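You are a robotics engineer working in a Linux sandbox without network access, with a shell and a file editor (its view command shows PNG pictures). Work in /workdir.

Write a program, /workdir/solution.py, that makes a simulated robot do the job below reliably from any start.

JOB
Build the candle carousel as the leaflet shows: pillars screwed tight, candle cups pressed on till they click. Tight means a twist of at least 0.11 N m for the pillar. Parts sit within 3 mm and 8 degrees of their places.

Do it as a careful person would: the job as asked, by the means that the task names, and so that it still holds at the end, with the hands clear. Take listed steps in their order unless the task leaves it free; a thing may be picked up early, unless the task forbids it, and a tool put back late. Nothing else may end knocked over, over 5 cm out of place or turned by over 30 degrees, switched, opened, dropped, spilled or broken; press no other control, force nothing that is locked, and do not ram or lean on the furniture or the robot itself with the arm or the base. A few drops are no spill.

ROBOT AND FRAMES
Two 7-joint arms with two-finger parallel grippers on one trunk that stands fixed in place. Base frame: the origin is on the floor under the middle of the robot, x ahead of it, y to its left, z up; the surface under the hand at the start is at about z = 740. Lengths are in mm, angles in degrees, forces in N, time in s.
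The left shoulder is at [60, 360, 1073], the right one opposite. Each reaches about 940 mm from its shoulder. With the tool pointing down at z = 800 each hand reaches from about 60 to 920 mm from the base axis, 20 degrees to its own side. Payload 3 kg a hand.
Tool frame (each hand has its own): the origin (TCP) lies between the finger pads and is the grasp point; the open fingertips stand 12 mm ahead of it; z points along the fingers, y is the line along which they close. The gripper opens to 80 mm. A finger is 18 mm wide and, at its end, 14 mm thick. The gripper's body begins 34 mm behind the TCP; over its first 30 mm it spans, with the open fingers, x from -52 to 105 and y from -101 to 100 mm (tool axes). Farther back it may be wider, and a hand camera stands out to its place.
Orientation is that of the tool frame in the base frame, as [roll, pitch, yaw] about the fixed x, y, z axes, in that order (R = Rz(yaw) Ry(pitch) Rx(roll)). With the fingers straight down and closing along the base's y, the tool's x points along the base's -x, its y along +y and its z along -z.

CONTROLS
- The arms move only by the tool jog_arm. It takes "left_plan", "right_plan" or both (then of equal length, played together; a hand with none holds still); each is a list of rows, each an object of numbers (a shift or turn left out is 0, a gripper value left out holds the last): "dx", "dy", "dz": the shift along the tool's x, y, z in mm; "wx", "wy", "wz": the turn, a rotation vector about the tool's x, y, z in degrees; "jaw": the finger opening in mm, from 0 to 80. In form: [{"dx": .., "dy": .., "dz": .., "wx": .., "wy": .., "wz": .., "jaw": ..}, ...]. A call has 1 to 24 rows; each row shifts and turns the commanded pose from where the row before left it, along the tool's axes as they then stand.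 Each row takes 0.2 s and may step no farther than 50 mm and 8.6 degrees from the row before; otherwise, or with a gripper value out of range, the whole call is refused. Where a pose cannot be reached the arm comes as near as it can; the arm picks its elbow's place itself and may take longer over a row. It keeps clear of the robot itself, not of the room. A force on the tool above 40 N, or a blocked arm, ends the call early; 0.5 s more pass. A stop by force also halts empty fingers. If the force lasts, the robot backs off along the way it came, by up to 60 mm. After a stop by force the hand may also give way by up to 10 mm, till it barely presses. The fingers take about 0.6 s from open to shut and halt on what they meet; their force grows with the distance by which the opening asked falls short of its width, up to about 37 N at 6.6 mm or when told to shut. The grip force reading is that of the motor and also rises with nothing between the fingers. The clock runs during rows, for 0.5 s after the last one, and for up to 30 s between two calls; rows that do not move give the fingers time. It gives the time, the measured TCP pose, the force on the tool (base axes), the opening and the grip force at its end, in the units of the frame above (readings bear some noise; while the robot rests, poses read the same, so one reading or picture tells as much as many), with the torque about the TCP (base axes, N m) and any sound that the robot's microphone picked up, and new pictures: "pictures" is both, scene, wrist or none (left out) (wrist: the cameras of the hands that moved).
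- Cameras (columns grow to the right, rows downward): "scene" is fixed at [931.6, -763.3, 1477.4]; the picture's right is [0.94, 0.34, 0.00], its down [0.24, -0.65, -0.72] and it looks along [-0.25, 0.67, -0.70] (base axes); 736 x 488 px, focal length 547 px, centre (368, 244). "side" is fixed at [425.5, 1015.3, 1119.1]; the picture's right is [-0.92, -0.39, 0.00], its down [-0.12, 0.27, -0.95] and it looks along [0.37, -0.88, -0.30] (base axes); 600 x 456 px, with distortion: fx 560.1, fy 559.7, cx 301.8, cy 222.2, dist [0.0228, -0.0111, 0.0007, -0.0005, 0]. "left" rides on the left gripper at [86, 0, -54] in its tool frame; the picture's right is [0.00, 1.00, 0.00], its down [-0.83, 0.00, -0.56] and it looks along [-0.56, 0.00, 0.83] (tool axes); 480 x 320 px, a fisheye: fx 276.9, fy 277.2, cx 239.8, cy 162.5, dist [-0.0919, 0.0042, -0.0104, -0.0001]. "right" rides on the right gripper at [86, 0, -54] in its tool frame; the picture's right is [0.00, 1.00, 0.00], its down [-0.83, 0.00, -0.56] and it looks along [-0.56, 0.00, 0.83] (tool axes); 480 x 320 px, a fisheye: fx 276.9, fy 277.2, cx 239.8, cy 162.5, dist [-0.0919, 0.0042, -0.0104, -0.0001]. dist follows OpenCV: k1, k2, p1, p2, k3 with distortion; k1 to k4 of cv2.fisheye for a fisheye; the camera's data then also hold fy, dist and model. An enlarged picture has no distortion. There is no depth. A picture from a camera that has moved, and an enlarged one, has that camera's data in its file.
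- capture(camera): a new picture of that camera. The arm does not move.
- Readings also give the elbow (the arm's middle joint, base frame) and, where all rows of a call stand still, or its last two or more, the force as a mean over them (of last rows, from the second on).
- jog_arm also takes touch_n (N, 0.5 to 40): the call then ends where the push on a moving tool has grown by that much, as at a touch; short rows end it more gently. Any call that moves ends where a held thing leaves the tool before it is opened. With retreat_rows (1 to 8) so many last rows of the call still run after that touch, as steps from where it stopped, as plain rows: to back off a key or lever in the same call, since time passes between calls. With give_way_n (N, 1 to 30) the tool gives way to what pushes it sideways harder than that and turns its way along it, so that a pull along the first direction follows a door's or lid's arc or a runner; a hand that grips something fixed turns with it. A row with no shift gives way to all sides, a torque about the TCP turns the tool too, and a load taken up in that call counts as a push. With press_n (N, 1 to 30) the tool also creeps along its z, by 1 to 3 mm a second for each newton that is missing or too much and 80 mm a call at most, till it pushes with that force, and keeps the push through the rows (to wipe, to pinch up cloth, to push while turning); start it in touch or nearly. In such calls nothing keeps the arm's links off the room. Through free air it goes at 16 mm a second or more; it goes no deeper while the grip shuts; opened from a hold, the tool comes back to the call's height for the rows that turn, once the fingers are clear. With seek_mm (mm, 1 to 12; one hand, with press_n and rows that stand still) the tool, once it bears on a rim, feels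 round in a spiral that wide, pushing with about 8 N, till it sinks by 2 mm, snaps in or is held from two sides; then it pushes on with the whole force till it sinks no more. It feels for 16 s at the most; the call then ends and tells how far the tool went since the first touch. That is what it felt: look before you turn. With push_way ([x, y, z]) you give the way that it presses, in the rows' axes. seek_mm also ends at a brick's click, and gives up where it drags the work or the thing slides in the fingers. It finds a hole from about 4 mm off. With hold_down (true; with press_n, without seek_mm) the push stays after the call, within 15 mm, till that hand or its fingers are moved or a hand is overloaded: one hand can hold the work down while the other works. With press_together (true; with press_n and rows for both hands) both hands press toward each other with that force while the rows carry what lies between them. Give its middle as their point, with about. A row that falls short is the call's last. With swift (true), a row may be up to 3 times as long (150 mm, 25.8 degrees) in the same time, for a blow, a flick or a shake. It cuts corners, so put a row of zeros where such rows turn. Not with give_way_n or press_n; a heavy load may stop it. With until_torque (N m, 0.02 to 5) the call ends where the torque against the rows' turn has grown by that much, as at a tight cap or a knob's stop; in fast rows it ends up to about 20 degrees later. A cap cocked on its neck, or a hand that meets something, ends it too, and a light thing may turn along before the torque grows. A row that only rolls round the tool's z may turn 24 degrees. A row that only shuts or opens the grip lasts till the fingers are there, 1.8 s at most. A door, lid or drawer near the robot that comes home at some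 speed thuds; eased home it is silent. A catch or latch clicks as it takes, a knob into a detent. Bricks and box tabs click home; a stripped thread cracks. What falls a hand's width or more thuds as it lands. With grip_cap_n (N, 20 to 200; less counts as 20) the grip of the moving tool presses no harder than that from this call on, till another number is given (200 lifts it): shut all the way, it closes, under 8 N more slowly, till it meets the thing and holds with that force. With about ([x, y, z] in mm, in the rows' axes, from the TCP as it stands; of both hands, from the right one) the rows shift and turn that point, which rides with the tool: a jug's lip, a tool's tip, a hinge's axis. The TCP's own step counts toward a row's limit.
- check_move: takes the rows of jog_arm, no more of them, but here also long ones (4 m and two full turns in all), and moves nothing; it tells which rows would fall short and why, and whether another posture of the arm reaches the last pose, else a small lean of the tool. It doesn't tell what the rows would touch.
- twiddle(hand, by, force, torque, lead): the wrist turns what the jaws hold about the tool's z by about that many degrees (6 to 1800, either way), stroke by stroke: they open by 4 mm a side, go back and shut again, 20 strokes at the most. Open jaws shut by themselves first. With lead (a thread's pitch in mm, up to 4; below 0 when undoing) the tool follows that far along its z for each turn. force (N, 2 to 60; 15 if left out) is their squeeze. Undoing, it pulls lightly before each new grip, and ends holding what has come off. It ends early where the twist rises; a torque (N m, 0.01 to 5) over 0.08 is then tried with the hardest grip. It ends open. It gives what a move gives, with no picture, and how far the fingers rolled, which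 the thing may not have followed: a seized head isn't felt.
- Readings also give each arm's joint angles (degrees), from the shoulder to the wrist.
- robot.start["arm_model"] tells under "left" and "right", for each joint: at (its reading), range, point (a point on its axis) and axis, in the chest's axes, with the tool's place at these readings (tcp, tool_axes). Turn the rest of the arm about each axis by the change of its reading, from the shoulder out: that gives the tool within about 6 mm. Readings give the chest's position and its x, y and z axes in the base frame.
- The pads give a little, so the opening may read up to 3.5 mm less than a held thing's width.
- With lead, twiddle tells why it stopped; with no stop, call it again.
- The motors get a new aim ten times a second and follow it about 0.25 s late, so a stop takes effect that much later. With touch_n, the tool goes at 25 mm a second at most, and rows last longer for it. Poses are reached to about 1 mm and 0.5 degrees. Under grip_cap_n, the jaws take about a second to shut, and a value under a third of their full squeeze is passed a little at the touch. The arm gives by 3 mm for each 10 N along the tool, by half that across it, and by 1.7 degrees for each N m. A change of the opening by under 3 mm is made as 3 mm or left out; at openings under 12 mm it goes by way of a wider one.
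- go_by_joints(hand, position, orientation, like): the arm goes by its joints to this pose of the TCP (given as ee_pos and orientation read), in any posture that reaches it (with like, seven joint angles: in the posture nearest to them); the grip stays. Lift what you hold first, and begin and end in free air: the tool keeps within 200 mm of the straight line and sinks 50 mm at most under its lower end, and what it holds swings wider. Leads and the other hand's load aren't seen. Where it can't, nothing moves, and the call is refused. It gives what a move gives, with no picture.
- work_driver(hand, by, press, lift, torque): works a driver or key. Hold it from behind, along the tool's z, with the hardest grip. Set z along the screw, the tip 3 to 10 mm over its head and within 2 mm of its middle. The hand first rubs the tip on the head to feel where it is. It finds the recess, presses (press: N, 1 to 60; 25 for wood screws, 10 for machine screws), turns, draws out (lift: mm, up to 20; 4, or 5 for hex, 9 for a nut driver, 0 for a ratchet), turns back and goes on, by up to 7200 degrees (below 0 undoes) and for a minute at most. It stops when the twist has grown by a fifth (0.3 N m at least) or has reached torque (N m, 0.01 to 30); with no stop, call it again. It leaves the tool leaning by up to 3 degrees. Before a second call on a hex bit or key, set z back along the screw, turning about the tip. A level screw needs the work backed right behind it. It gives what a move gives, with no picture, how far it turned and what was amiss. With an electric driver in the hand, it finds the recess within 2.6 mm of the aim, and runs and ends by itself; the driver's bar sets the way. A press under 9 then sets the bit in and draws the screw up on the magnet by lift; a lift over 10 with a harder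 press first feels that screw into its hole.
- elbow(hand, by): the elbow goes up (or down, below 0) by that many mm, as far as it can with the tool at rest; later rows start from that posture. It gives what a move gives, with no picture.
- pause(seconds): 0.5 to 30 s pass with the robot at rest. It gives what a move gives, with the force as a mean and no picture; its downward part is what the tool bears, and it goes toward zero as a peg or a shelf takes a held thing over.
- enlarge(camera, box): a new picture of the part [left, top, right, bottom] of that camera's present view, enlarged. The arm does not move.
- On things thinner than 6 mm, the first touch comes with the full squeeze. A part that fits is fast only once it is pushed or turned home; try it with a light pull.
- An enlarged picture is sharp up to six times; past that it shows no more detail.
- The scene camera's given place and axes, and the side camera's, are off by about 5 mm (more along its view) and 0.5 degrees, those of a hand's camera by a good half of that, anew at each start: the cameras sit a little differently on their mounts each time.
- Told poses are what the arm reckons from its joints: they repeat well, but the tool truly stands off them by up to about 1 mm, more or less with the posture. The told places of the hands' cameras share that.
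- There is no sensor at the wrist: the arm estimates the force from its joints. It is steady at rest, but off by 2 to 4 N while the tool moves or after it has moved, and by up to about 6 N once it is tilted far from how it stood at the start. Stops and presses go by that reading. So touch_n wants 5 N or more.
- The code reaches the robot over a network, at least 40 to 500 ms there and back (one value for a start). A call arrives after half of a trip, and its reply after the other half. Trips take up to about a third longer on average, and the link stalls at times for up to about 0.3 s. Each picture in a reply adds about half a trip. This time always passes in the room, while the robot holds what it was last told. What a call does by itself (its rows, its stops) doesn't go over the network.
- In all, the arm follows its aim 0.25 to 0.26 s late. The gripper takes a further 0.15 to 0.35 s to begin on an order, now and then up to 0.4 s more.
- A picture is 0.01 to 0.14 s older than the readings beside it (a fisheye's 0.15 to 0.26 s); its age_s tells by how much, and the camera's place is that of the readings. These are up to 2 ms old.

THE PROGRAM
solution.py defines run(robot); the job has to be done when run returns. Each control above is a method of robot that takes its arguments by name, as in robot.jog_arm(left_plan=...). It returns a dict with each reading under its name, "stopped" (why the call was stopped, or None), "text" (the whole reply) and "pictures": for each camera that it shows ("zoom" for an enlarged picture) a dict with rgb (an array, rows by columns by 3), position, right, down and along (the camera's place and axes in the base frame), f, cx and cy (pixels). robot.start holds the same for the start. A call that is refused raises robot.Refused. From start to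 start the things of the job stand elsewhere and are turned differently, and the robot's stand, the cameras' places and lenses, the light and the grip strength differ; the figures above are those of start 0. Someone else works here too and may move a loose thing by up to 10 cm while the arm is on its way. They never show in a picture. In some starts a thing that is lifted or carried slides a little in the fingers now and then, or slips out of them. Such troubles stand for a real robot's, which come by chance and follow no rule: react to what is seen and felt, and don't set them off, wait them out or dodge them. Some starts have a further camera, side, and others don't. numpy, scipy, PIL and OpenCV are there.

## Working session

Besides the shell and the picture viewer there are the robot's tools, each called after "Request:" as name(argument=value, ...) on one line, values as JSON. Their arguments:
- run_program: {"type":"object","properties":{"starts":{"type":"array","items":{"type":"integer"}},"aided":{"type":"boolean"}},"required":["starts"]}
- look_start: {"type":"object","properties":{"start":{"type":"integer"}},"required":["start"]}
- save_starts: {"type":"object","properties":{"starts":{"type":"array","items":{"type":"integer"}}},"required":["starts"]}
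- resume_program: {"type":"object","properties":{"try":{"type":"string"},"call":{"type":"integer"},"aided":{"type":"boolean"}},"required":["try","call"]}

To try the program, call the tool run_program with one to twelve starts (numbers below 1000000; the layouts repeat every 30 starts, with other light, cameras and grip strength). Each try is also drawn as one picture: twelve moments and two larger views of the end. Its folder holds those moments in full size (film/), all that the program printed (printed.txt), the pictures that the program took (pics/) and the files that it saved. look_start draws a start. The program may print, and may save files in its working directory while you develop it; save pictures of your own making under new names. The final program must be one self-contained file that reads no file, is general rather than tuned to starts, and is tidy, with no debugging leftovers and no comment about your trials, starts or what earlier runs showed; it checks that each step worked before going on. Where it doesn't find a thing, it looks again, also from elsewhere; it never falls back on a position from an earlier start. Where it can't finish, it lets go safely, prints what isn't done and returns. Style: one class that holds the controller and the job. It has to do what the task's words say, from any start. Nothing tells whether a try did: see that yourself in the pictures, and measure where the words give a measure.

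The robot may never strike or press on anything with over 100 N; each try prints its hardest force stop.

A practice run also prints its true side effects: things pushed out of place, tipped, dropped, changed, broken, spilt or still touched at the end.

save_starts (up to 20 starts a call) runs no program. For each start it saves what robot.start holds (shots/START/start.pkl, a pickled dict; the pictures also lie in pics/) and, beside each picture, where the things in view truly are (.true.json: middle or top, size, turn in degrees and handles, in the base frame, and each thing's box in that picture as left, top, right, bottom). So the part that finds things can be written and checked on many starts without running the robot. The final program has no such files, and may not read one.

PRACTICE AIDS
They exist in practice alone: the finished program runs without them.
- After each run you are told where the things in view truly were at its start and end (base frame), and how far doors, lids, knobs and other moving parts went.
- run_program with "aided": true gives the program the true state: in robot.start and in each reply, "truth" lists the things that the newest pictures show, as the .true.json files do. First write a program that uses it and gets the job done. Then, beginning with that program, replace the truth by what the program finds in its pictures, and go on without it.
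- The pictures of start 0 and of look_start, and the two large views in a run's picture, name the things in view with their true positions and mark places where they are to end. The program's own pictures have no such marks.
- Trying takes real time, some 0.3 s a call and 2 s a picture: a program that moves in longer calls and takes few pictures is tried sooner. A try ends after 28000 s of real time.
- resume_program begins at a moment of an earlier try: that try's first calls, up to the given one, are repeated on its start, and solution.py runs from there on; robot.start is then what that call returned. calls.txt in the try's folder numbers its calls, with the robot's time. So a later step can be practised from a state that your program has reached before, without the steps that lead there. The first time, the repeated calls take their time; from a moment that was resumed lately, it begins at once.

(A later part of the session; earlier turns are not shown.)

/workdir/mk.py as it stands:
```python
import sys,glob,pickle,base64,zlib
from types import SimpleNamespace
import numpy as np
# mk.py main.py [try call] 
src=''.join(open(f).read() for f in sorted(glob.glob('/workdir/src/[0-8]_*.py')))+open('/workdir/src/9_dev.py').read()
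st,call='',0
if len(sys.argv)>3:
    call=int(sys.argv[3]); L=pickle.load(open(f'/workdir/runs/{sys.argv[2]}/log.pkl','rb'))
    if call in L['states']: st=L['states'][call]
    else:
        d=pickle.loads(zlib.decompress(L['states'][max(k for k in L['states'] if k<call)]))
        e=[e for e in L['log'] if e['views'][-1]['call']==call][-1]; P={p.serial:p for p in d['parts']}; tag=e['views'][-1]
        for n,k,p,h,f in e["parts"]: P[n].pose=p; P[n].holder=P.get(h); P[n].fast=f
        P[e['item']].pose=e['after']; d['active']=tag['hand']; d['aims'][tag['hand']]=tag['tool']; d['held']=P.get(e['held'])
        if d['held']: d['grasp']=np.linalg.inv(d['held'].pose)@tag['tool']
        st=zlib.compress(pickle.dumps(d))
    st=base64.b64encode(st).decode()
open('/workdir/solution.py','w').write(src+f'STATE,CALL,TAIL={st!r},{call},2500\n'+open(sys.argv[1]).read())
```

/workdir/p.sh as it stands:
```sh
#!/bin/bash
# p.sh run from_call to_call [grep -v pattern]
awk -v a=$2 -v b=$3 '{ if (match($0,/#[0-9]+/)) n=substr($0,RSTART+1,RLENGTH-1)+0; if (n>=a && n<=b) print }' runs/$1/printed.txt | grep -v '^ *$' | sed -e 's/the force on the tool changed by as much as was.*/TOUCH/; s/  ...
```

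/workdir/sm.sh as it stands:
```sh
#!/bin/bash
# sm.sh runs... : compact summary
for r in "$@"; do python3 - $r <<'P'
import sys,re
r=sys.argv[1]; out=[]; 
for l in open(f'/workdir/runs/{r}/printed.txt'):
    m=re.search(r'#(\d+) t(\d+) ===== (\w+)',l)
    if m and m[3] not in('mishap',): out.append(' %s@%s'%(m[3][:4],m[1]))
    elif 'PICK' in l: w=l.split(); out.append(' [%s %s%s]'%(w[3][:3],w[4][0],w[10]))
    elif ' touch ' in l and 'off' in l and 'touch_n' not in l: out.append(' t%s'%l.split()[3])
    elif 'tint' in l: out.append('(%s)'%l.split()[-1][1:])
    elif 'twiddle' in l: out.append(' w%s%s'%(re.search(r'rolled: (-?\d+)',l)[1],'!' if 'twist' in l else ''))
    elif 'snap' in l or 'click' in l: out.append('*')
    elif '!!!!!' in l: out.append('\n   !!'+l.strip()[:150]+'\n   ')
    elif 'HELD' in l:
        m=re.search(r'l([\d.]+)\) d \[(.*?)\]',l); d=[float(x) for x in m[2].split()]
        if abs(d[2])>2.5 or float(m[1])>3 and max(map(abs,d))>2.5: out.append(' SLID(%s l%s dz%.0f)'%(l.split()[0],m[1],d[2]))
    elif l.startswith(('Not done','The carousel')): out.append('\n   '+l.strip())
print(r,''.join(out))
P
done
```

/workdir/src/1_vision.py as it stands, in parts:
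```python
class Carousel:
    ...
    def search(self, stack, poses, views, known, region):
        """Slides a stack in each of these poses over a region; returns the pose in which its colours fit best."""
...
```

```bash
cd /workdir; cat src/9_dev.py; cat m_full.py; cat m_drop.py; ls runs/029_start214/film runs/029_start214/pics | head -40; nproc; df -h . | tail -1
```

```text
import pickle, time, traceback, base64, zlib
KIND={'carousel base':'base','carousel platter':'platter','dog figure':'dog','doghouse figure':'house','fir tree figure':'tree','crossbeam':'beam','fan wheel':'fan','red candle':'candle','pillar':'pillar','candle cup':'cup'}
class Proxy:
    def __init__(s,r,n): s.r=r; s.n=n; s.start=r.start; s.Refused=r.Refused; s.truth=r.start.get('truth',[]); s.last=None
    def __getattr__(s,name):
        f=getattr(s.r,name)
        def g(**kw):
            s.n+=1; r=f(**kw); s.last=r
            if r.get('truth') and name in('capture','enlarge'): s.truth=r['truth']
            if name=='twiddle': print('   #%d'%s.n,'twiddle',r[kw['hand']+'_ee_pos'],r['text'][r['text'].find('fingers rolled'):][:300].replace('\n',' '))
            if name=='jog_arm':
                h='left' if 'left_plan' in kw else 'right'; o={k:v for k,v in kw.items() if 'plan' not in k and k!='push_way'}
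                extra=[l for l in r['text'].split('\n') if any(w in l for w in('sound','click','heard','since','thud','crack','left the','slid','short'))]
                if r['stopped'] or 'press_n' in kw or extra: print('   #%d'%s.n,h,o,r[h+'_ee_pos'],'F',r[h+'_wrist_force'],'Mz',r[h+'_moment'][2],'w',r[h+'_opening'],(r['stopped'] or '')[:110].replace('stopped in ','').replace('the force on the tool changed by as much as was asked; the commanded pose now lies on','touch'),extra)
            return r
        return g
def fmt(T): return '(%.1f %.1f %.1f | %.1f l%.1f)'%(*T[:3,3],heading(T),lean(T))
class Dev(Carousel):
    log=[]; states={}
    def say(s,*a): print('#%d t%.0f'%(s.robot.n,s.reading['time_s']),*a)
    def view_from(s,hand,pic):
        v=super().view_from(hand,pic); v.tag=dict(call=s.robot.n,hand=hand,tool=s.tool(hand),opening=s.reading[hand+'_opening'],corr=s.corrections[hand],zoom=pic.get('model')!='fisheye',green=s.greens.get(hand)); return v
    def err(s,item,T):
        L=[t for t in s.robot.truth if KIND.get(t['name'])==item.kind]; e=''
        if L:
            m=(T@shift(2*(item.kind=='dog'),0,shape(item.kind).middle[2]))[:3,3]
            t=min(L,key=lambda t:np.linalg.norm(t['centre']-m)); d=m-t['centre']
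            if np.hypot(*d[:2])<40: e='err %.1f %.1f %.1f'%tuple(d)+(' yaw %.1f'%wrap(heading(T)-t['yaw'],PERIODS.get(item.kind,180)) if item.kind in(*PERIODS,'beam') else '')
        return e
    def locate(s,item,views,spread,frame=None,starts=(np.eye(4),),focus=None):
        before=item.pose; snap=[(p.serial,p.kind,p.pose,p.holder and p.holder.serial,p.fast) for p in s.parts]
        q,T=super().locate(item,views,spread,frame,starts,focus)
        s.log.append(dict(views=[v.tag for v in views],parts=snap,item=item.serial,held=s.held and s.held.serial,after=T,q=q,spread=spread,frame=frame,truth=s.robot.truth,focus=bool(focus)))
        s.say('  fit',item.kind,'held' if item is s.held else '','Z' if views[0].tag['zoom'] else 'W','F' if focus else '','q%.2f'%q,fmt(T),'d',np.round((T-before)[:3,3],1),s.err(item,T))
        try:
            v=views[-1]; im=(255*(v.rgb/255.)**.7).astype(np.uint8); P,n=s.outline(v,[new_part(item.kind,T)],s.besides(item)); uv=s.project(v,P)
            for u,w in uv: im[int(round(w)),int(round(u))]=(0,255,255)
            if not v.tag['zoom'] and len(uv): a0=np.maximum(uv.min(0)-25,0).astype(int);b0=(uv.max(0)+25).astype(int); im=im[a0[1]:b0[1],a0[0]:b0[0]]
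            cv2.imwrite('ov_%04d_%s.jpg'%(v.tag['call'],item.kind),im[...,::-1],[1,90])
        except Exception as x: pass
        return q,T
    def measure_held(s,view,slides=True):
        b=s.held.pose; super().measure_held(view,slides); s.say('  HELD',s.held.kind,fmt(s.held.pose),'d',np.round((s.held.pose-b)[:3,3],1),s.err(s.held,s.held.pose))
    def press(s,hand,force,rows,**o):
        r=super().press(hand,force,rows,**o)
        if s.held and getattr(s,'goal',None) is not None: s.say('  PROUD',s.held.kind,force,np.round((s.held.pose-s.goal)[[2,0,1],3],1))
        return r
    def sight_ring(s,goal,view):
        b=s.held.pose; r=super().sight_ring(goal,view); F=turn(z=heading(s.tool(s.active)))[:3,:3]
        s.say('  RING moved',np.round((r-goal)[:3,3]@F,1),'foot moved',np.round((s.held.pose-b)[:3,3]@F,1))
        try:
            im=(255*(view.rgb/255.)**.7).astype(np.uint8); P,n=s.outline(view,[s.held,new_part('ring',r)],[])
            for u,w in s.project(view,P): im[int(round(w)),int(round(u))]=(0,255,255)
            cv2.imwrite('ov_%04d_ring.jpg'%view.tag['call'],im[...,::-1],[1,90])
        except Exception as x: pass
        return r
    def spot_studs(s,base,view,within):
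        T=super().spot_studs(base,view,within); s.say('  STUDS',fmt(T),s.err(base,T)); return T
    def foot_tint(s,view):
        r=super().foot_tint(view); s.say('  tint %.2f'%r); return r
    def pick(s,item,plan,rise=30):
        t=item.pose@plan.grasp; s.say('PICK',item.kind,plan.hand,'score %.1f az %.0f tilt %.0f'%(getattr(plan,'score',0),heading(t),np.degrees(np.arcsin(t[2,0]))),fmt(item.pose)); super().pick(item,plan,rise); s.say('  opening',s.reading[plan.hand+'_opening'],s.reading[plan.hand+'_grip_force'],'joints',s.reading[plan.hand+'_joint angles'])
    def touch_down(s,goal):
        s.goal=goal; e=np.round((s.held.pose-goal)[:2,3],1); super().touch_down(goal); t=s.tool(s.active); s.say('  touch %.1f'%(s.held.pose-goal)[2,3],'off',e,np.round((s.held.pose-goal)[:2,3],1),'az %.0f'%heading(t))
    def glide(s,hand,poses,*a,**k):
        n=s.robot.n
        try: return super().glide(hand,poses,*a,**k)
        finally:
            e=(s.tool(hand)-poses[-1])[:3,3]
            if np.linalg.norm(e)>1.5 or (s.robot.n>n+1 and len(poses)<3): s.say('  glide calls',s.robot.n-n,'err',np.round(e,1),s.reading[hand+'_joint angles'])
    def release(s,holder=None):
        s.say('  release',s.held.kind,fmt(s.held.pose)); super().release(holder)
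    def snapshot(s,what):
        d={k:v for k,v in s.__dict__.items() if k not in('robot','reading','seats')}
        d['lenses']={h:dict(l,rgb=np.zeros(l['rgb'].shape,np.uint8)) for h,l in s.lenses.items()}
        s.states[s.robot.n]=zlib.compress(pickle.dumps(d)); s.say('=====',what,'cpu %.0f'%time.process_time())
        pickle.dump(dict(log=s.log,states=s.states),open('log.pkl','wb'))
    def mount(s,kind,*a): s.snapshot(kind); return super().mount(kind,*a)
    def draw_base_near(s): s.snapshot('base'); return super().draw_base_near()
    def work(s):
        s.snapshot('work')
        if s.reading['time_s']>LIMIT: raise SystemExit
        try: return super().work()
        except Exception as e:
            s.say('!!!!!',e if type(e) is RuntimeError else traceback.format_exc()[-900:]); s.snapshot('mishap')
            s.mishaps=getattr(s,'mishaps',0)+1
            if s.mishaps>MISHAPS: raise SystemExit
            raise
    def let_go(s):
        try: return super().let_go()
        except Exception as e: s.say('!!!!! let_go',e if type(e) is RuntimeError else traceback.format_exc()[-900:]); raise
    def find(s,item,views,*a):
        super().find(item,views,*a); s.say('FOUND',item.kind,fmt(item.pose),'seen %.2f'%s.seen(item,views),s.err(item,item.pose))
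    def gather(s): s.snapshot('gather'); return super().gather()
LIMIT,MISHAPS=2200,6
def run(robot):
    if STATE:
        c=Dev.__new__(Dev); c.__dict__.update(pickle.loads(zlib.decompress(base64.b64decode(STATE)))); c.robot=Proxy(robot,CALL); c.reading=dict(robot.start); c.mishaps=0; [p.__dict__.setdefault('shaken',False) for p in c.parts]
    else: c=Dev(Proxy(robot,0))
    try: main(c)
    except BaseException: print(traceback.format_exc()[-900:])
    c.snapshot('end')
    print(' '*TAIL)
def main(c):
    c.run()
def main(c):
    b=[t for t in c.robot.truth if t['name']=='carousel base'][0]['centre']
    G={(673,-16):[('tree',45),('house',45),('dog',45)],(757,-40):[('candle',0),('pillar',0),('candle',14)],(762,10):[('platter',0),('fan',0),('beam',0),('pillar',14)],(719,140):[('dog',-32),('cup',45),('platter',40)]}
    todo=G[min(G,key=lambda p:np.hypot(p[0]-b[0],p[1]-b[1]))]
    c.survey(); c.site=c.choose_site()
    for kind,tilt in todo:
        c.snapshot('drop'+kind)
        maps=c.relief(c.parts)
        opts=[(c.plan(i,i.pose),i) for i in c.parts if i.kind==kind and lean(i.pose)<45]
        plan,item=max(opts,key=lambda o:o[0].score)
        if plan.score<=0: c.say('no plan',kind); continue
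        try:
            c.pick(item,plan,27); h=c.active
            if tilt: c.move(h,[shift(z=8)@c.aims[h]@turn(y=tilt)])
            c.jaws(h,c.opened); c.jaws(h,0); c.measure_held(c.held_view())
        except RuntimeError as e: c.say('!!!!!',e); c.let_go()
        for _ in range(5):
            c.snapshot('work')
            try:
                c.survey(); fallen=[i for i in c.parts if lean(i.pose)>45]
                c.say('TRUE',[(t['name'][-9:],t['centre'],t['tilt']) for t in c.robot.truth if t['tilt']>5])
                if not fallen: break
                c.stand_up(fallen[0])
            except RuntimeError as e: c.say('!!!!!',e); c.let_go()
runs/029_start214/film:
00_0s.png
01_50s.png
02_109s.png
03_158s.png
04_238s.png
05_346s.png
06_538s.png
07_746s.png
08_927s.png
09_1089s.png
10_1351s.png
11_1523s.png

runs/029_start214/pics:
000_left.json
000_left.png
000_right.json
000_right.png
000_scene.json
000_scene.png
000_side.json
000_side.png
004_zoom.json
004_zoom.png
005_zoom.json
005_zoom.png
006_left.json
006_left.png
010_zoom.json
010_zoom.png
011_zoom.json
011_zoom.png
012_right.json
012_right.png
016_left.json
016_left.png
020_right.json
020_right.png
021_zoom.json
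2
/dev/vda        252G  5.0G   77G   7% /
```

```bash
cd /workdir; python3 mk.py m_full.py; wc -l solution.py
```

```text
1654 solution.py
```

Request:
run_program(starts=[214,212], aided=true)

```text
start 214: the program ran to its end; ended at 1299 s after 573 calls; force stops 0; side effects: none; picture: runs/030_start214/film.png
truly, at the start (base frame, mm): carousel base middle [731.0, -112.0, 761.0], turned -99.0 degrees; carousel platter middle [739.0, 101.0, 825.0], turned -104.0 degrees; dog figure middle [587.0, -285.0, 763.0], turned -75.0 degrees; doghouse figure middle [669.0, -287.0, 762.0], turned 150.0 degrees; fir tree figure middle [674.0, -544.0, 766.0], turned 154.0 degrees; crossbeam middle [648.0, 268.0, 746.0], turned 113.0 degrees; fan wheel middle [799.0, 290.0, 765.0], turned -85.0 degrees; red candle middle [777.0, -327.0, 786.0], turned -89.0 degrees; red candle middle [778.0, -369.0, 786.0], turned -89.0 degrees; red candle middle [779.0, -411.0, 786.0], turned -89.0 degrees; red candle middle [780.0, -453.0, 786.0], turned -89.0 degrees; pillar middle [781.0, -501.0, 819.0], turned 1.0 degrees; pillar middle [782.0, -551.0, 819.0], turned 1.0 degrees; candle cup middle [891.0, -410.0, 754.0], turned 25.0 degrees; candle cup middle [603.0, -596.0, 754.0], turned 127.0 degrees; candle cup middle [700.0, -376.0, 754.0], turned 156.0 degrees
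truly, at the end (base frame, mm): carousel base middle [651.0, -71.0, 761.0], turned -176.0 degrees; carousel platter middle [651.0, -71.0, 849.0], turned 69.0 degrees; dog figure middle [643.0, -38.0, 793.0], turned -171.0 degrees; doghouse figure middle [625.0, -93.0, 792.0], turned -172.0 degrees; fir tree figure middle [682.0, -84.0, 796.0], turned -107.0 degrees; crossbeam middle [651.0, -71.0, 891.0], turned -176.0 degrees; fan wheel middle [651.0, -72.0, 943.0], turned -112.0 degrees; red candle middle [708.0, -5.0, 810.0], turned -71.0 degrees; red candle middle [585.0, -13.0, 810.0], turned 154.0 degrees; red candle middle [593.0, -137.0, 810.0], turned -86.0 degrees; red candle middle [717.0, -129.0, 810.0], turned 4.0 degrees; pillar middle [721.0, -66.0, 832.0], turned 11.0 degrees; pillar middle [581.0, -76.0, 832.0], turned 47.0 degrees; candle cup middle [593.0, -137.0, 774.0], turned 105.0 degrees; candle cup middle [717.0, -128.0, 774.0], turned 176.0 degrees; candle cup middle [708.0, -5.0, 774.0], turned 63.0 degrees

start 212: the program ran to its end; ended at 1165 s after 448 calls; force stops 0; side effects: none; picture: runs/030_start212/film.png
truly, at the start (base frame, mm): carousel base middle [760.0, 82.0, 761.0], turned 179.0 degrees; carousel platter middle [628.0, 297.0, 825.0], turned -57.0 degrees; dog figure middle [820.0, -154.0, 763.0], turned -148.0 degrees; doghouse figure middle [633.0, -151.0, 762.0], turned 141.0 degrees; fir tree figure middle [606.0, -273.0, 766.0], turned -24.0 degrees; crossbeam middle [658.0, 494.0, 746.0], turned -53.0 degrees; fan wheel middle [845.0, 345.0, 765.0], turned -169.0 degrees; red candle middle [758.0, -84.0, 786.0], turned -92.0 degrees; red candle middle [756.0, -126.0, 786.0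], turned -92.0 degrees; red candle middle [754.0, -168.0, 786.0], turned -92.0 degrees; red candle middle [753.0, -210.0, 786.0], turned -92.0 degrees; pillar middle [751.0, -258.0, 819.0], turned -2.0 degrees; pillar middle [749.0, -308.0, 819.0], turned -2.0 degrees; candle cup middle [671.0, -207.0, 754.0], turned 168.0 degrees; candle cup middle [649.0, -398.0, 754.0], turned 14.0 degrees; candle cup middle [672.0, -309.0, 754.0], turned -112.0 degrees
truly, at the end (base frame, mm): carousel base middle [653.0, 33.0, 761.0], turned -176.0 degrees; carousel platter middle [653.0, 34.0, 849.0], turned 2.0 degrees; dog figure middle [656.0, 1.0, 793.0], turned 2.0 degrees; doghouse figure middle [682.0, 52.0, 792.0], turned 179.0 degrees; fir tree figure middle [623.0, 50.0, 796.0], turned -22.0 degrees; crossbeam middle [658.0, 494.0, 746.0], turned -53.0 degrees; fan wheel middle [845.0, 345.0, 765.0], turned -169.0 degrees; red candle middle [758.0, -84.0, 786.0], turned -92.0 degrees; red candle middle [756.0, -126.0, 786.0], turned -92.0 degrees; red candle middle [754.0, -168.0, 786.0], turned -92.0 degrees; red candle middle [753.0, -210.0, 786.0], turned -92.0 degrees; pillar middle [723.0, 39.0, 832.0], turned 15.0 degrees; pillar middle [583.0, 28.0, 832.0], turned 34.0 degrees; candle cup middle [710.0, 100.0, 774.0], turned 68.0 degrees; candle cup middle [720.0, -24.0, 774.0], turned 61.0 degrees; candle cup middle [587.0, 91.0, 774.0], turned 119.0 degrees
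```

```bash
cd /workdir; ./sm.sh 030_start214 030_start212; tail -c 3500 runs/030_start212/printed.txt | grep -v '^ *$' | cut -c1-220
```

```text
030_start214  work@0 gath@21 base@21 [bas r0] t-0.0 pill@36 [pil r0] t2.6 w86! w0! pill@73 [pil r0]
   !!#82 t210 !!!!! the right hand was stopped on its way: stopped in row 4 (right hand): the held thing left the tool; the commanded pose is now the measu
    work@85 pill@96 [pil r0] t3.0 w86! w0! plat@137 [pla l0] t0.1 tree@160 [pla l0] [tre r-30](0.65) t4.0(0.17) hous@196 [pla r-0] [hou r0] t-0.4 [hou r-36](0.75) t0.9(0.18) dog@253 [pla r-0] [dog l-36](0.85) t0.1(0.29) cup@303 [cup r-10] t1.3 SLID(#332 l5.4 dz2) t0.5* cup@344 [cup r-10] t1.3* cup@368 [cup r-10] t1.2* cup@394 [cup r30] t0.9* cand@418 [can r0] t-0.7 cand@439 [can r0] t13.8 t-1.2 cand@468 [can r0] t-0.4 cand@490 [can r0] t-0.7 beam@512 [bea l0] t-0.6 fan@538 [fan l0] t-1.2 work@559
   The carousel is built. end@573
030_start212  work@0 gath@21 base@21 [bas l0] t0.1 pill@36 [pil r0] t3.7 w87! w0! pill@78 [pil r0] t3.7 w87! w0! plat@116 [pla l0] t0.5 tree@137 [tre l-30](0.51) t-0.3(0.14) hous@158 [pla l0] [hou r0] t-2.0 [hou r-36](0.70) t-0.1(0.15) dog@217 [pla l0] [dog r0] t-1.6 [dog r-30](0.73) t4.0(0.16) cup@279 [cup l-20] t1.1* cup@308 [cup r-10] t1.1* cup@334 [cup r-10] t1.7* cup@358 [cup r43]
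   !!#363 t873 !!!!! the fingers missed the cup
    work@365 cup@386
   !!#386 t944 !!!!! no way was found to bring the cup to its place
    work@388 cup@399
   !!#399 t988 !!!!! no way was found to bring the cup to its place
    work@399 cup@412
   !!#412 t1032 !!!!! no way was found to bring the cup to its place
    work@412 cup@424
   !!#424 t1075 !!!!! no way was found to bring the cup to its place
    work@424 cup@436
   !!#436 t1121 !!!!! no way was found to bring the cup to its place
    work@436 cup@448
   !!#448 t1164 !!!!! no way was found to bring the cup to its place
   * end@448
 found to bring the cup to its place
#448 t1164 ===== mishap cpu 247
olution.py", line 1626, in mount
    def mount(s,kind,*a): s.snapshot(kind); return super().mount(kind,*a)
                                                   ~~~~~~~~~~~~~^^^^^^^^^
  File "solution.py", line 1476, in mount
    seat = self.fetch(items, holder, seat)
  File "solution.py", line 1224, in fetch
    raise RuntimeError(f'no way was found to bring the {items[0].kind} to its place')
RuntimeError: no way was found to bring the cup to its place
During handling of the above exception, another exception occurred:
Traceback (most recent call last):
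  File "solution.py", line 1648, in run
    try: main(c)
         ~~~~^^^
  File "solution.py", line 1654, in main
    c.run()
    ~~~~~^^
  File "solution.py", line 1532, in run
    done = self.work()
  File "solution.py", line 1635, in work
    if s.mishaps>MISHAPS: raise SystemExit
                          ^^^^^^^^^^^^^^^^
SystemExit
#448 t1164 ===== end cpu 247
```

View /workdir/runs/030_start212/film.png

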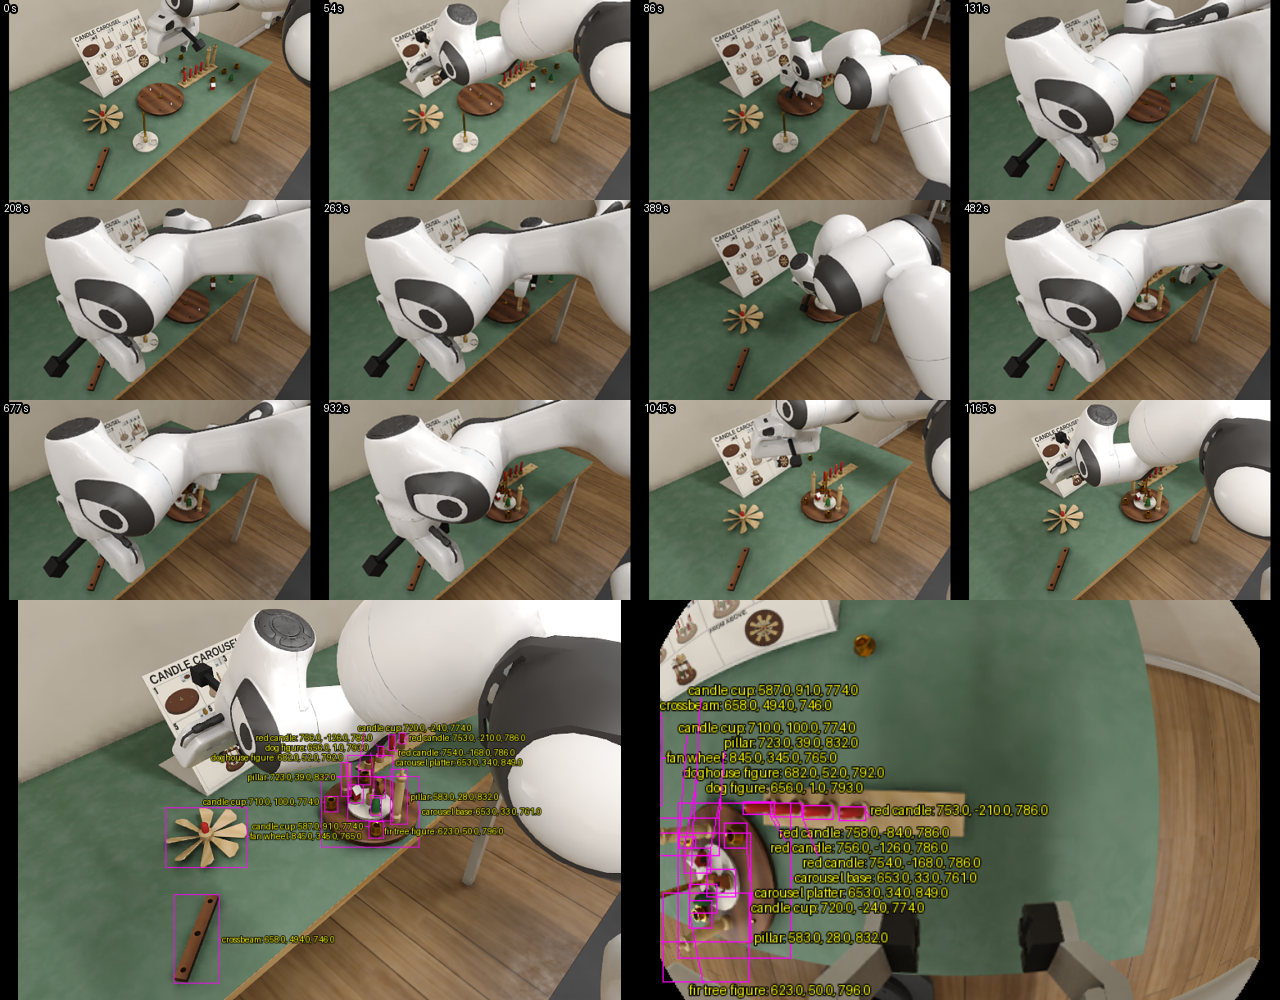

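```bash
cd /workdir; W=200 ./p.sh 030_start212 356 388; echo ......; grep -n 'FOUND cup' runs/030_start212/printed.txt | cut -c1-150; ls runs/030_start212 | grep -E 'ov_03(5|6)'; ls runs/030_start212/pics | grep -E '^3(5|6).*png'
```

```text
#357 t858 glide calls 2 err [ 0.6 -0.1 -0.6] [11.3, 55.1, 20.3, 71.6, -9.0, 58.9, -110.3]
#358 t858 fit base W q0.41 (653.9 35.1 740.0 | 4.3 l0.0) d [ 0.6 -0.1 0. ] err 0.9 2.1 0.5 yaw 0.3
#358 t858 ===== cup cpu 168
#358 t858 PICK cup right score 9.0 az -15 tilt 43 (930.2 -254.0 740.0 | 0.1 l0.0)
#361 t867 fit cup W q0.55 (929.7 -253.9 740.0 | 0.1 l0.0) d [-0.6 0.2 0. ] 
#363 t873 !!!!! the fingers missed the cup
#363 t873 ===== mishap cpu 171
Looking again, because the fingers missed the cup.
#365 t876 ===== work cpu 171
#376 t909 glide calls 2 err [0.8 1.1 0.9] [-26.3, 14.2, 36.5, 118.0, -37.9, 20.2, -140.6]
#377 t909 fit leaflet W q0.26 (984.0 55.9 740.0 | 5.4 l0.0) d [1.3 0.6 0. ] 
#377 t909 fit base W q0.27 (654.0 35.0 740.0 | 4.4 l0.0) d [ 0.1 -0.1 0. ] err 1.0 2.0 0.5 yaw 0.4
#377 t909 fit fan W q0.37 (844.7 345.8 740.0 | 11.5 l0.0) d [ 1. -1.1 0. ] err -0.3 0.8 0.0 yaw 0.5
#377 t909 fit rack W q0.27 (753.9 -192.9 740.0 | -92.1 l0.0) d [0.1 1.5 0. ] 
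#377 t909 fit beam W q0.45 (658.4 495.0 740.0 | 126.4 l0.0) d [-1.1 1.9 0. ] err 0.4 1.0 0.0 yaw -0.6
#377 t909 fit cup W q0.01 (929.7 -253.9 740.0 | 0.1 l0.0) d [0. 0. 0.] 
#377 t909 fit cup W q0.25 (965.2 -199.0 740.0 | -0.1 l0.0) d [-0.8 2. 0. ] 
#377 t909 fit cup W q0.24 (983.3 -199.6 757.5 | 11.1 l105.0) d [26.9 -8.1 0. ] 
#377 t909 fit cup W q0.19 (962.6 -199.3 768.0 | 179.9 l180.0) d [-3.4 1.7 0. ] 
#377 t909 FOUND cup (965.2 -199.0 740.0 | -0.1 l0.0) seen 0.88 
#379 t926 glide calls 2 err [1.4 1.2 0.6] [-42.2, -21.6, 16.1, 139.1, 6.8, 61.6, -120.5]
#382 t935 fit cup W q0.41 (968.0 -203.5 740.0 | -0.2 l0.0) d [ 2.8 -4.4 0. ] 
#382 t935 fit cup W q0.42 (968.5 -203.7 740.0 | 0.1 l0.0) d [-0.5 0.3 0. ] 
#382 t935 fit cup W q0.26 (952.8 -202.2 757.5 | 179.2 l105.0) d [-3.1 -1.7 0. ] 
#382 t935 fit cup W q0.21 (967.2 -203.3 768.0 | -179.8 l180.0) d [-1.8 0.7 0. ] 
#382 t935 FOUND cup (968.0 -203.5 740.0 | -0.2 l0.0) seen 0.80 
#385 t944 fit cup W q0.31 (967.6 -203.0 740.0 | -0.2 l0.0) d [-0.4 0.5 0. ] 
#385 t944 fit cup W q0.31 (967.6 -203.0 740.0 | -0.2 l0.0) d [-1.4 -2. 0. ] 
#385 t944 fit cup W q0.20 (967.3 -210.0 757.5 | -119.8 l105.0) d [11.4 -5.5 0. ] 
#385 t944 fit cup W q0.21 (967.2 -202.6 768.0 | -179.8 l180.0) d [-1.8 1.4 0. ] 
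#385 t944 FOUND cup (967.6 -203.0 740.0 | -0.2 l0.0) seen 0.86 
#386 t944 ===== cup cpu 195
#386 t944 !!!!! no way was found to bring the cup to its place
#386 t944 ===== mishap cpu 197
Looking again, because no way was found to bring the cup to its place.
#388 t955 ===== work cpu 197
......
28:#19 t30 FOUND cup (930.2 -254.0 740.0 | 0.1 l0.0) seen 0.91 
31:#19 t30 FOUND cup (671.1 -204.9 740.0 | -0.2 l0.0) seen 0.91 err 0.1 2.1 0.0
34:#19 t30 FOUND cup (650.7 -397.5 740.0 | 0.2 l0.0) seen 0.88 err 1.7 0.5 0.0
37:#19 t30 FOUND cup (673.4 -308.2 740.0 | 0.0 l0.0) seen 0.89 err 1.4 0.8 0.0
386:#377 t909 FOUND cup (965.2 -199.0 740.0 | -0.1 l0.0) seen 0.88 
392:#382 t935 FOUND cup (968.0 -203.5 740.0 | -0.2 l0.0) seen 0.80 
397:#385 t944 FOUND cup (967.6 -203.0 740.0 | -0.2 l0.0) seen 0.86 
ov_0358_base.jpg
ov_0361_cup.jpg
352_left.png
357_right.png
361_zoom.png
365_right.png
366_zoom.png
369_zoom.png
```

```bash
cd /workdir; cat > st1.py <<'P'
import glob,re,numpy as np
rows=[]
n=0
for f in sorted(glob.glob('runs/*/printed.txt')):
    L=open(f).read().split('\n')
    if not any('FOUND' in l for l in L): continue
    if not any('===== work' in l and l.startswith('#0 ') for l in L): continue
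    n+=1
    last=None
    for i,l in enumerate(L):
        m=re.search(r'!!!!! (the (\w+) is (no longer|not) where it was|the fingers missed the (\w+))',l)
        if m:
            kind=m[2] or m[4]
            pk=[x for x in L[:i] if 'PICK' in x][-1:] 
            fd=[x for x in L[i:i+80] if 'FOUND '+kind in x][:1]
            def xy(s): 
                q=re.search(r'\(([-\d.]+) ([-\d.]+) ([-\d.]+) \| ([-\d.]+) l([\d.]+)',s); return [float(q[k]) for k in (1,2,5)]
            a=xy(pk[0]) if pk and (' '+kind+' ') in pk[0] else None; b=xy(fd[0]) if fd else None
            r=lambda p: p and round(min(np.hypot(p[0]-60,p[1]-s*360) for s in (1,-1)))
            print(f.split('/')[1],l.split()[0],kind,'missed' if m[4] else '',a,r(a),'->',b,r(b), a and b and round(np.hypot(a[0]-b[0],a[1]-b[1])))
print(n)
P
python3 st1.py; grep -l 'sits badly' runs/*/printed.txt
```

```text
021_start120 #243 tree  None None -> [668.5, 2.4, 0.0] 706 None
021_start120 #436 platter missed [659.5, -32.9, 0.0] 683 -> [648.3, -19.6, 0.0] 680 17
021_start121 #522 cup  [697.0, -364.8, 0.0] 637 -> [747.5, -363.3, 0.0] 688 51
021_start121 #634 cup  [699.0, -366.5, 0.0] 639 -> [701.5, -438.8, 180.0] 646 72
021_start121 #653 cup  [701.5, -438.8, 180.0] 646 -> [697.7, -443.7, 180.0] 643 6
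021_start121 #671 cup  [697.7, -443.7, 180.0] 643 -> [702.3, -437.7, 180.0] 647 8
021_start121 #692 cup  [702.3, -437.7, 180.0] 647 -> None None None
021_start131 #134 platter  [618.4, 223.8, 0.0] 575 -> [590.9, 272.8, 0.0] 538 56
021_start131 #304 tree  None None -> [838.8, 172.5, 95.0] 801 None
021_start135 #372 platter  [674.6, -0.2, 0.0] 712 -> None None None
021_start137 #330 platter missed [660.3, -25.7, 0.0] 687 -> [661.1, -27.1, 0.0] 687 2
021_start137 #363 platter missed [661.1, -27.1, 0.0] 687 -> [657.4, -29.5, 0.0] 683 4
021_start137 #385 platter missed [657.4, -29.5, 0.0] 683 -> None None None
021_start143 #292 tree  None None -> [817.9, 201.6, 95.0] 774 None
023_start159 #39 platter  None None -> [832.4, 189.5, 0.0] 791 None
023_start164 #343 cup  [870.0, -160.9, 0.0] 834 -> [957.2, -174.9, 0.0] 916 88
023_start164 #409 cup  [812.9, -121.2, 0.0] 790 -> [811.9, -122.7, 0.0] 788 2
023_start164 #428 cup  [811.9, -122.7, 0.0] 788 -> [811.0, -123.5, 0.0] 787 1
023_start164 #447 cup  [811.0, -123.5, 0.0] 787 -> [812.5, -120.8, 0.0] 790 3
023_start164 #467 cup  [812.5, -120.8, 0.0] 790 -> [810.8, -121.9, 0.0] 788 2
023_start164 #489 cup  [810.8, -121.9, 0.0] 788 -> None None None
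023_start172 #39 house  [612.8, -395.3, 87.0] 554 -> [626.5, -407.7, 0.0] 569 18
023_start174 #118 platter  [730.3, 130.3, 0.0] 709 -> [808.7, 112.9, 0.0] 788 80
023_start175 #28 cup  [633.7, -78.9, 0.0] 639 -> [580.5, -120.9, 0.0] 573 68
023_start177 #538 fan  [851.1, 363.7, 0.0] 791 -> [918.9, 371.2, 0.0] 859 68
027_start185 #426 cup  [867.9, -182.9, 0.0] 827 -> [848.3, -263.5, 0.0] 794 83
027_start187 #40 cup  None None -> [693.6, -149.4, 0.0] 668 None
027_start200 #143 platter  [676.0, 245.3, 0.0] 627 -> [719.5, 180.6, 0.0] 683 78
027_start208 #550 fan  [905.2, 385.5, 0.0] 846 -> [851.3, 401.1, 0.0] 792 56
030_start212 #363 cup missed [930.2, -254.0, 0.0] 877 -> [965.2, -199.0, 0.0] 919 65
42
runs/021_start127/printed.txt
runs/021_start132/printed.txt
runs/021_start140/printed.txt
runs/021_start146/printed.txt
runs/022_start154/printed.txt
runs/027_start185/printed.txt
runs/027_start199/printed.txt
runs/028_start187/printed.txt
runs/029_start212/printed.txt
runs/029_start214/printed.txt
```

```bash
cd /workdir; cat fake.py | head -40; cat v8.py; cat lg.py | head -30; cat sub.py; cat lay.py | head -30
```

```text
from dev import *
import dev,sys,traceback
from lay import truth
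class Fake(Carousel):
    def __init__(s,k):
        st=pickle.load(open(f'/workdir/shots/{k}/start.pkl','rb')); super().__init__(SimpleNamespace(start=st)); s.out=[]; s.k=k
        T=[tpart(t) for t in truth(k)]; c=np.array([p.pose[:2,3] for p in T if p.kind=='candle']).mean(0); p_=np.array([p.pose[:2,3] for p in T if p.kind=='pillar']).mean(0)
        a=np.degrees(np.arctan2(*(p_-c)[::-1])); rack=part('rack',shift(*c,740)@turn(z=a)@shift(49))
        for p in T:
            if p.kind in('candle','pillar'): p.holder=rack
        b=[p for p in T if p.kind=='base'][0].pose
        s.parts=[part('leaflet',shift(min(b[0,3]+205,1000),b[1,3]-20,740)),rack]+T
        s.inland=np.zeros((EXTENT[1]//2,EXTENT[0]//2),np.uint8); s.inland[47:,40:-40]=1; s.inland=cv2.distanceTransform(s.inland,cv2.DIST_L2,5)*3
        s.site=b; sp=list(s.free_spots(part('cup',shift(600,-500,740)),['right'])); s.parts.append(part('cup',sp[0])); s.site=None
    def survey(s): pass
    def find(s,*a): pass
    def jog(s,hand,rows,**o):
        T=s.aims[hand]; s.reading[hand+'_ee_pos']=T[:3,3]; s.reading[hand+'_orientation']=Rotation.from_matrix(T[:3,:3]).as_euler('xyz',degrees=True)
        j,sp=s.postures(hand,T[None]); s.reading[hand+'_joint angles']=j[0]
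        if sp[0]<-3: s.out.append('!reach%s%d'%(np.round(T[:3,3]),sp[0]))
        if s.held and hand==s.active: s.put_at(s.held,T@np.linalg.inv(s.grasp))
    def move(s,hand,poses,*a,**k):
        if len(poses)>5:
            sp=s.postures(hand,np.array(poses))[1]
            if sp.min()<-8: s.out.append('!path%d@%s'%(sp.min(),np.round(poses[sp.argmin()][:3,3])))
        return super().move(hand,poses,*a,**k)
    def jaws(s,hand,w,**o): s.reading[hand+'_opening']=w or s.w; return w or s.w
    def glance(s,h): return None
    def close_view(s,*a): return None
    def locate(s,item,*a,**k): return 1,item.pose
    def wide_view(s,h): return None
    def seen(s,*a): return 1
    def touch_down(s,goal): s.move(s.active,[goal@s.grasp]); return 0
    def screw(s,p,n): p.fast=True
    def foot_tint(s,v): return 0
    def spot_studs(s,b,*a): return b.pose
    def sight_ring(s,g,v): return g
    def is_seated(s,g): return True
    def press(s,*a,**k): pass
    def pick(s,item,plan,rise=30):
from lg import *
import time,sys,pickle
for run in sys.argv[1:]:
  L=pickle.load(open(f'runs/{run}/log.pkl','rb'))
  seen=set()
  for call in L['states']:
    c=state(run,call)
    for item in [p for p in c.parts if lean(p.pose)>45 and p.pose[2,3]<800]:
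        key=(item.kind,*(item.pose[:2,3]/30).round())
        if key in seen: continue
        seen.add(key); print(run,call,item.kind,fmt(item.pose))
        def pick(item,plan,*a): t=item.pose@plan.grasp; c.g=plan.grasp; c.i=item; print('  pick',item.kind,plan.hand,'az %.0f tilt %.0f z %.1f'%(heading(t),np.degrees(np.arcsin(t[2,0])),t[2,3]))
        def sd(pose,az): t=pose@c.g; print('     down',fmt(pose),'az %.0f tilt %.0f'%(heading(t),np.degrees(np.arcsin(t[2,0])))); c.put_at(c.i,pose); c.i.holder=None
        c.pick=pick; c.set_down=sd; c.close_view=lambda *a:None; c.orient=lambda *a:1
        for k in range(4):
            t=time.time()
            try: c.stand_up(item)
            except RuntimeError as e: print('  !!',e); break
            if lean(item.pose)<45: break
        print('   %.1fs'%(time.time()-t))
from dev import *
import json,zlib,os,sys
from PIL import Image
def pics(run): return sorted(glob.glob(f'/workdir/runs/{run}/pics/*.png'),key=lambda f:int(os.path.basename(f).split('_')[0]))
def loadpic(f):
    j=dict(json.load(open(f[:-4]+'.json'))); j['rgb']=np.array(Image.open(f).convert('RGB')); return j
def log(run): return pickle.load(open(f'/workdir/runs/{run}/log.pkl','rb'))
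def state(run,call):
    c=Carousel.__new__(Carousel); c.__dict__.update(pickle.loads(zlib.decompress(log(run)['states'][call]))); return c
class Run:
    def __init__(s,name):
        s.name=name; G=log(name); s.L=G['log']; s.S=G['states']
        calls=[int(l.split()[0]) for l in open(f'/workdir/runs/{name}/calls.txt') if l.split()[-1] in('capture','enlarge')]
        fs=[f for f in pics(name) if not os.path.basename(f).startswith('000')]
        s.file=dict(zip(calls[-len(fs):] if len(fs)<len(calls) else calls,fs)); s.cache={}
        s.last=pickle.loads(zlib.decompress(s.S[max(s.S)]))
    def view(s,tag,label=False):
        if tag['call'] not in s.cache:
            if len(s.cache)>8: s.cache.clear()
            s.cache[tag['call']]=C.make_view(loadpic(s.file[tag['call']]),tag['corr'],C.hand_parts(tag['tool'],tag['opening']))
        v=s.cache[tag['call']]; v.tag=tag
        if label and not hasattr(v,'labels'): C.label(v,s.last['greens'][tag['hand']])
        return v
    def parts(s,e):
        P={t[0]:SimpleNamespace(serial=t[0],kind=t[1],pose=t[2].copy(),holder=t[3],fast=len(t)>4 and t[4],doubtful=False,shaken=False) for t in e['parts']}
        for p in P.values(): p.holder=P.get(p.holder) if p.holder is not None else None
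        return P
    def kind(s,e): return [t[1] for t in e['parts'] if t[0]==e['item']][0]
    def find(s,call,kind): return [e for e in s.L if e['views'][-1]['call']==call and s.kind(e)==kind]
    def ctl(s,e,label=False,cls=None):
def sub(p,*pairs):
    p='/workdir/src/'+p; s=open(p).read()
    for a,b in zip(pairs[::2],pairs[1::2]):
        assert s.count(a)==1,(p,a,s.count(a)); s=s.replace(a,b)
    open(p,'w').write(s)
import json,glob,numpy as np
def truth(k):
    seen=[]
    for f in sorted(glob.glob(f'/workdir/shots/{k}/pics/*.true.json')):
        for t in json.load(open(f))['things']:
            if not any(s['name']==t['name'] and np.linalg.norm(np.subtract(s['centre'],t['centre']))<3 for s in seen): seen.append(t)
    return seen
if __name__=='__main__':
    import cv2
    from rect import tile,save
    ims=[]
    for k in range(30):
        im=np.full((190,450,3),255,np.uint8); s=1/3
        P=lambda x,y:(int((660-y)*s),int((1050-x)*s))
        for sy in (360,-360): cv2.circle(im,P(60,sy),int(800*s),(200,200,200),1)
        cv2.line(im,P(530,700),P(530,-700),(0,0,0),1)
        T=truth(k)
        for t in T:
            x,y,_=t['centre'];n=t['name'];a=np.radians(t['yaw']);d=np.array([np.cos(a),np.sin(a)])
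            if 'base' in n:
                cv2.circle(im,P(x,y),int(110*s),(120,70,30),1)
                for g in(-71,71): cv2.circle(im,P(x+g*d[0],y+g*d[1]),3,(0,0,0),-1)
            elif 'platter' in n: cv2.circle(im,P(x,y),int(50*s),(0,0,0),1)
            elif 'fan' in n: cv2.circle(im,P(x,y),int(85*s),(200,160,0),1)
            elif 'beam' in n: cv2.line(im,P(x-85*d[0],y-85*d[1]),P(x+85*d[0],y+85*d[1]),(120,70,30),7)
            elif 'cup' in n: cv2.circle(im,P(x,y),5,(220,170,0),-1)
            elif 'candle' in n: cv2.circle(im,P(x,y),3,(255,0,0),-1)
            elif 'pillar' in n: cv2.circle(im,P(x,y),4,(0,0,0),-1)
            else:
                c=(0,150,0) if 'tree' in n else (255,0,255) if 'house' in n else (0,0,255)
```

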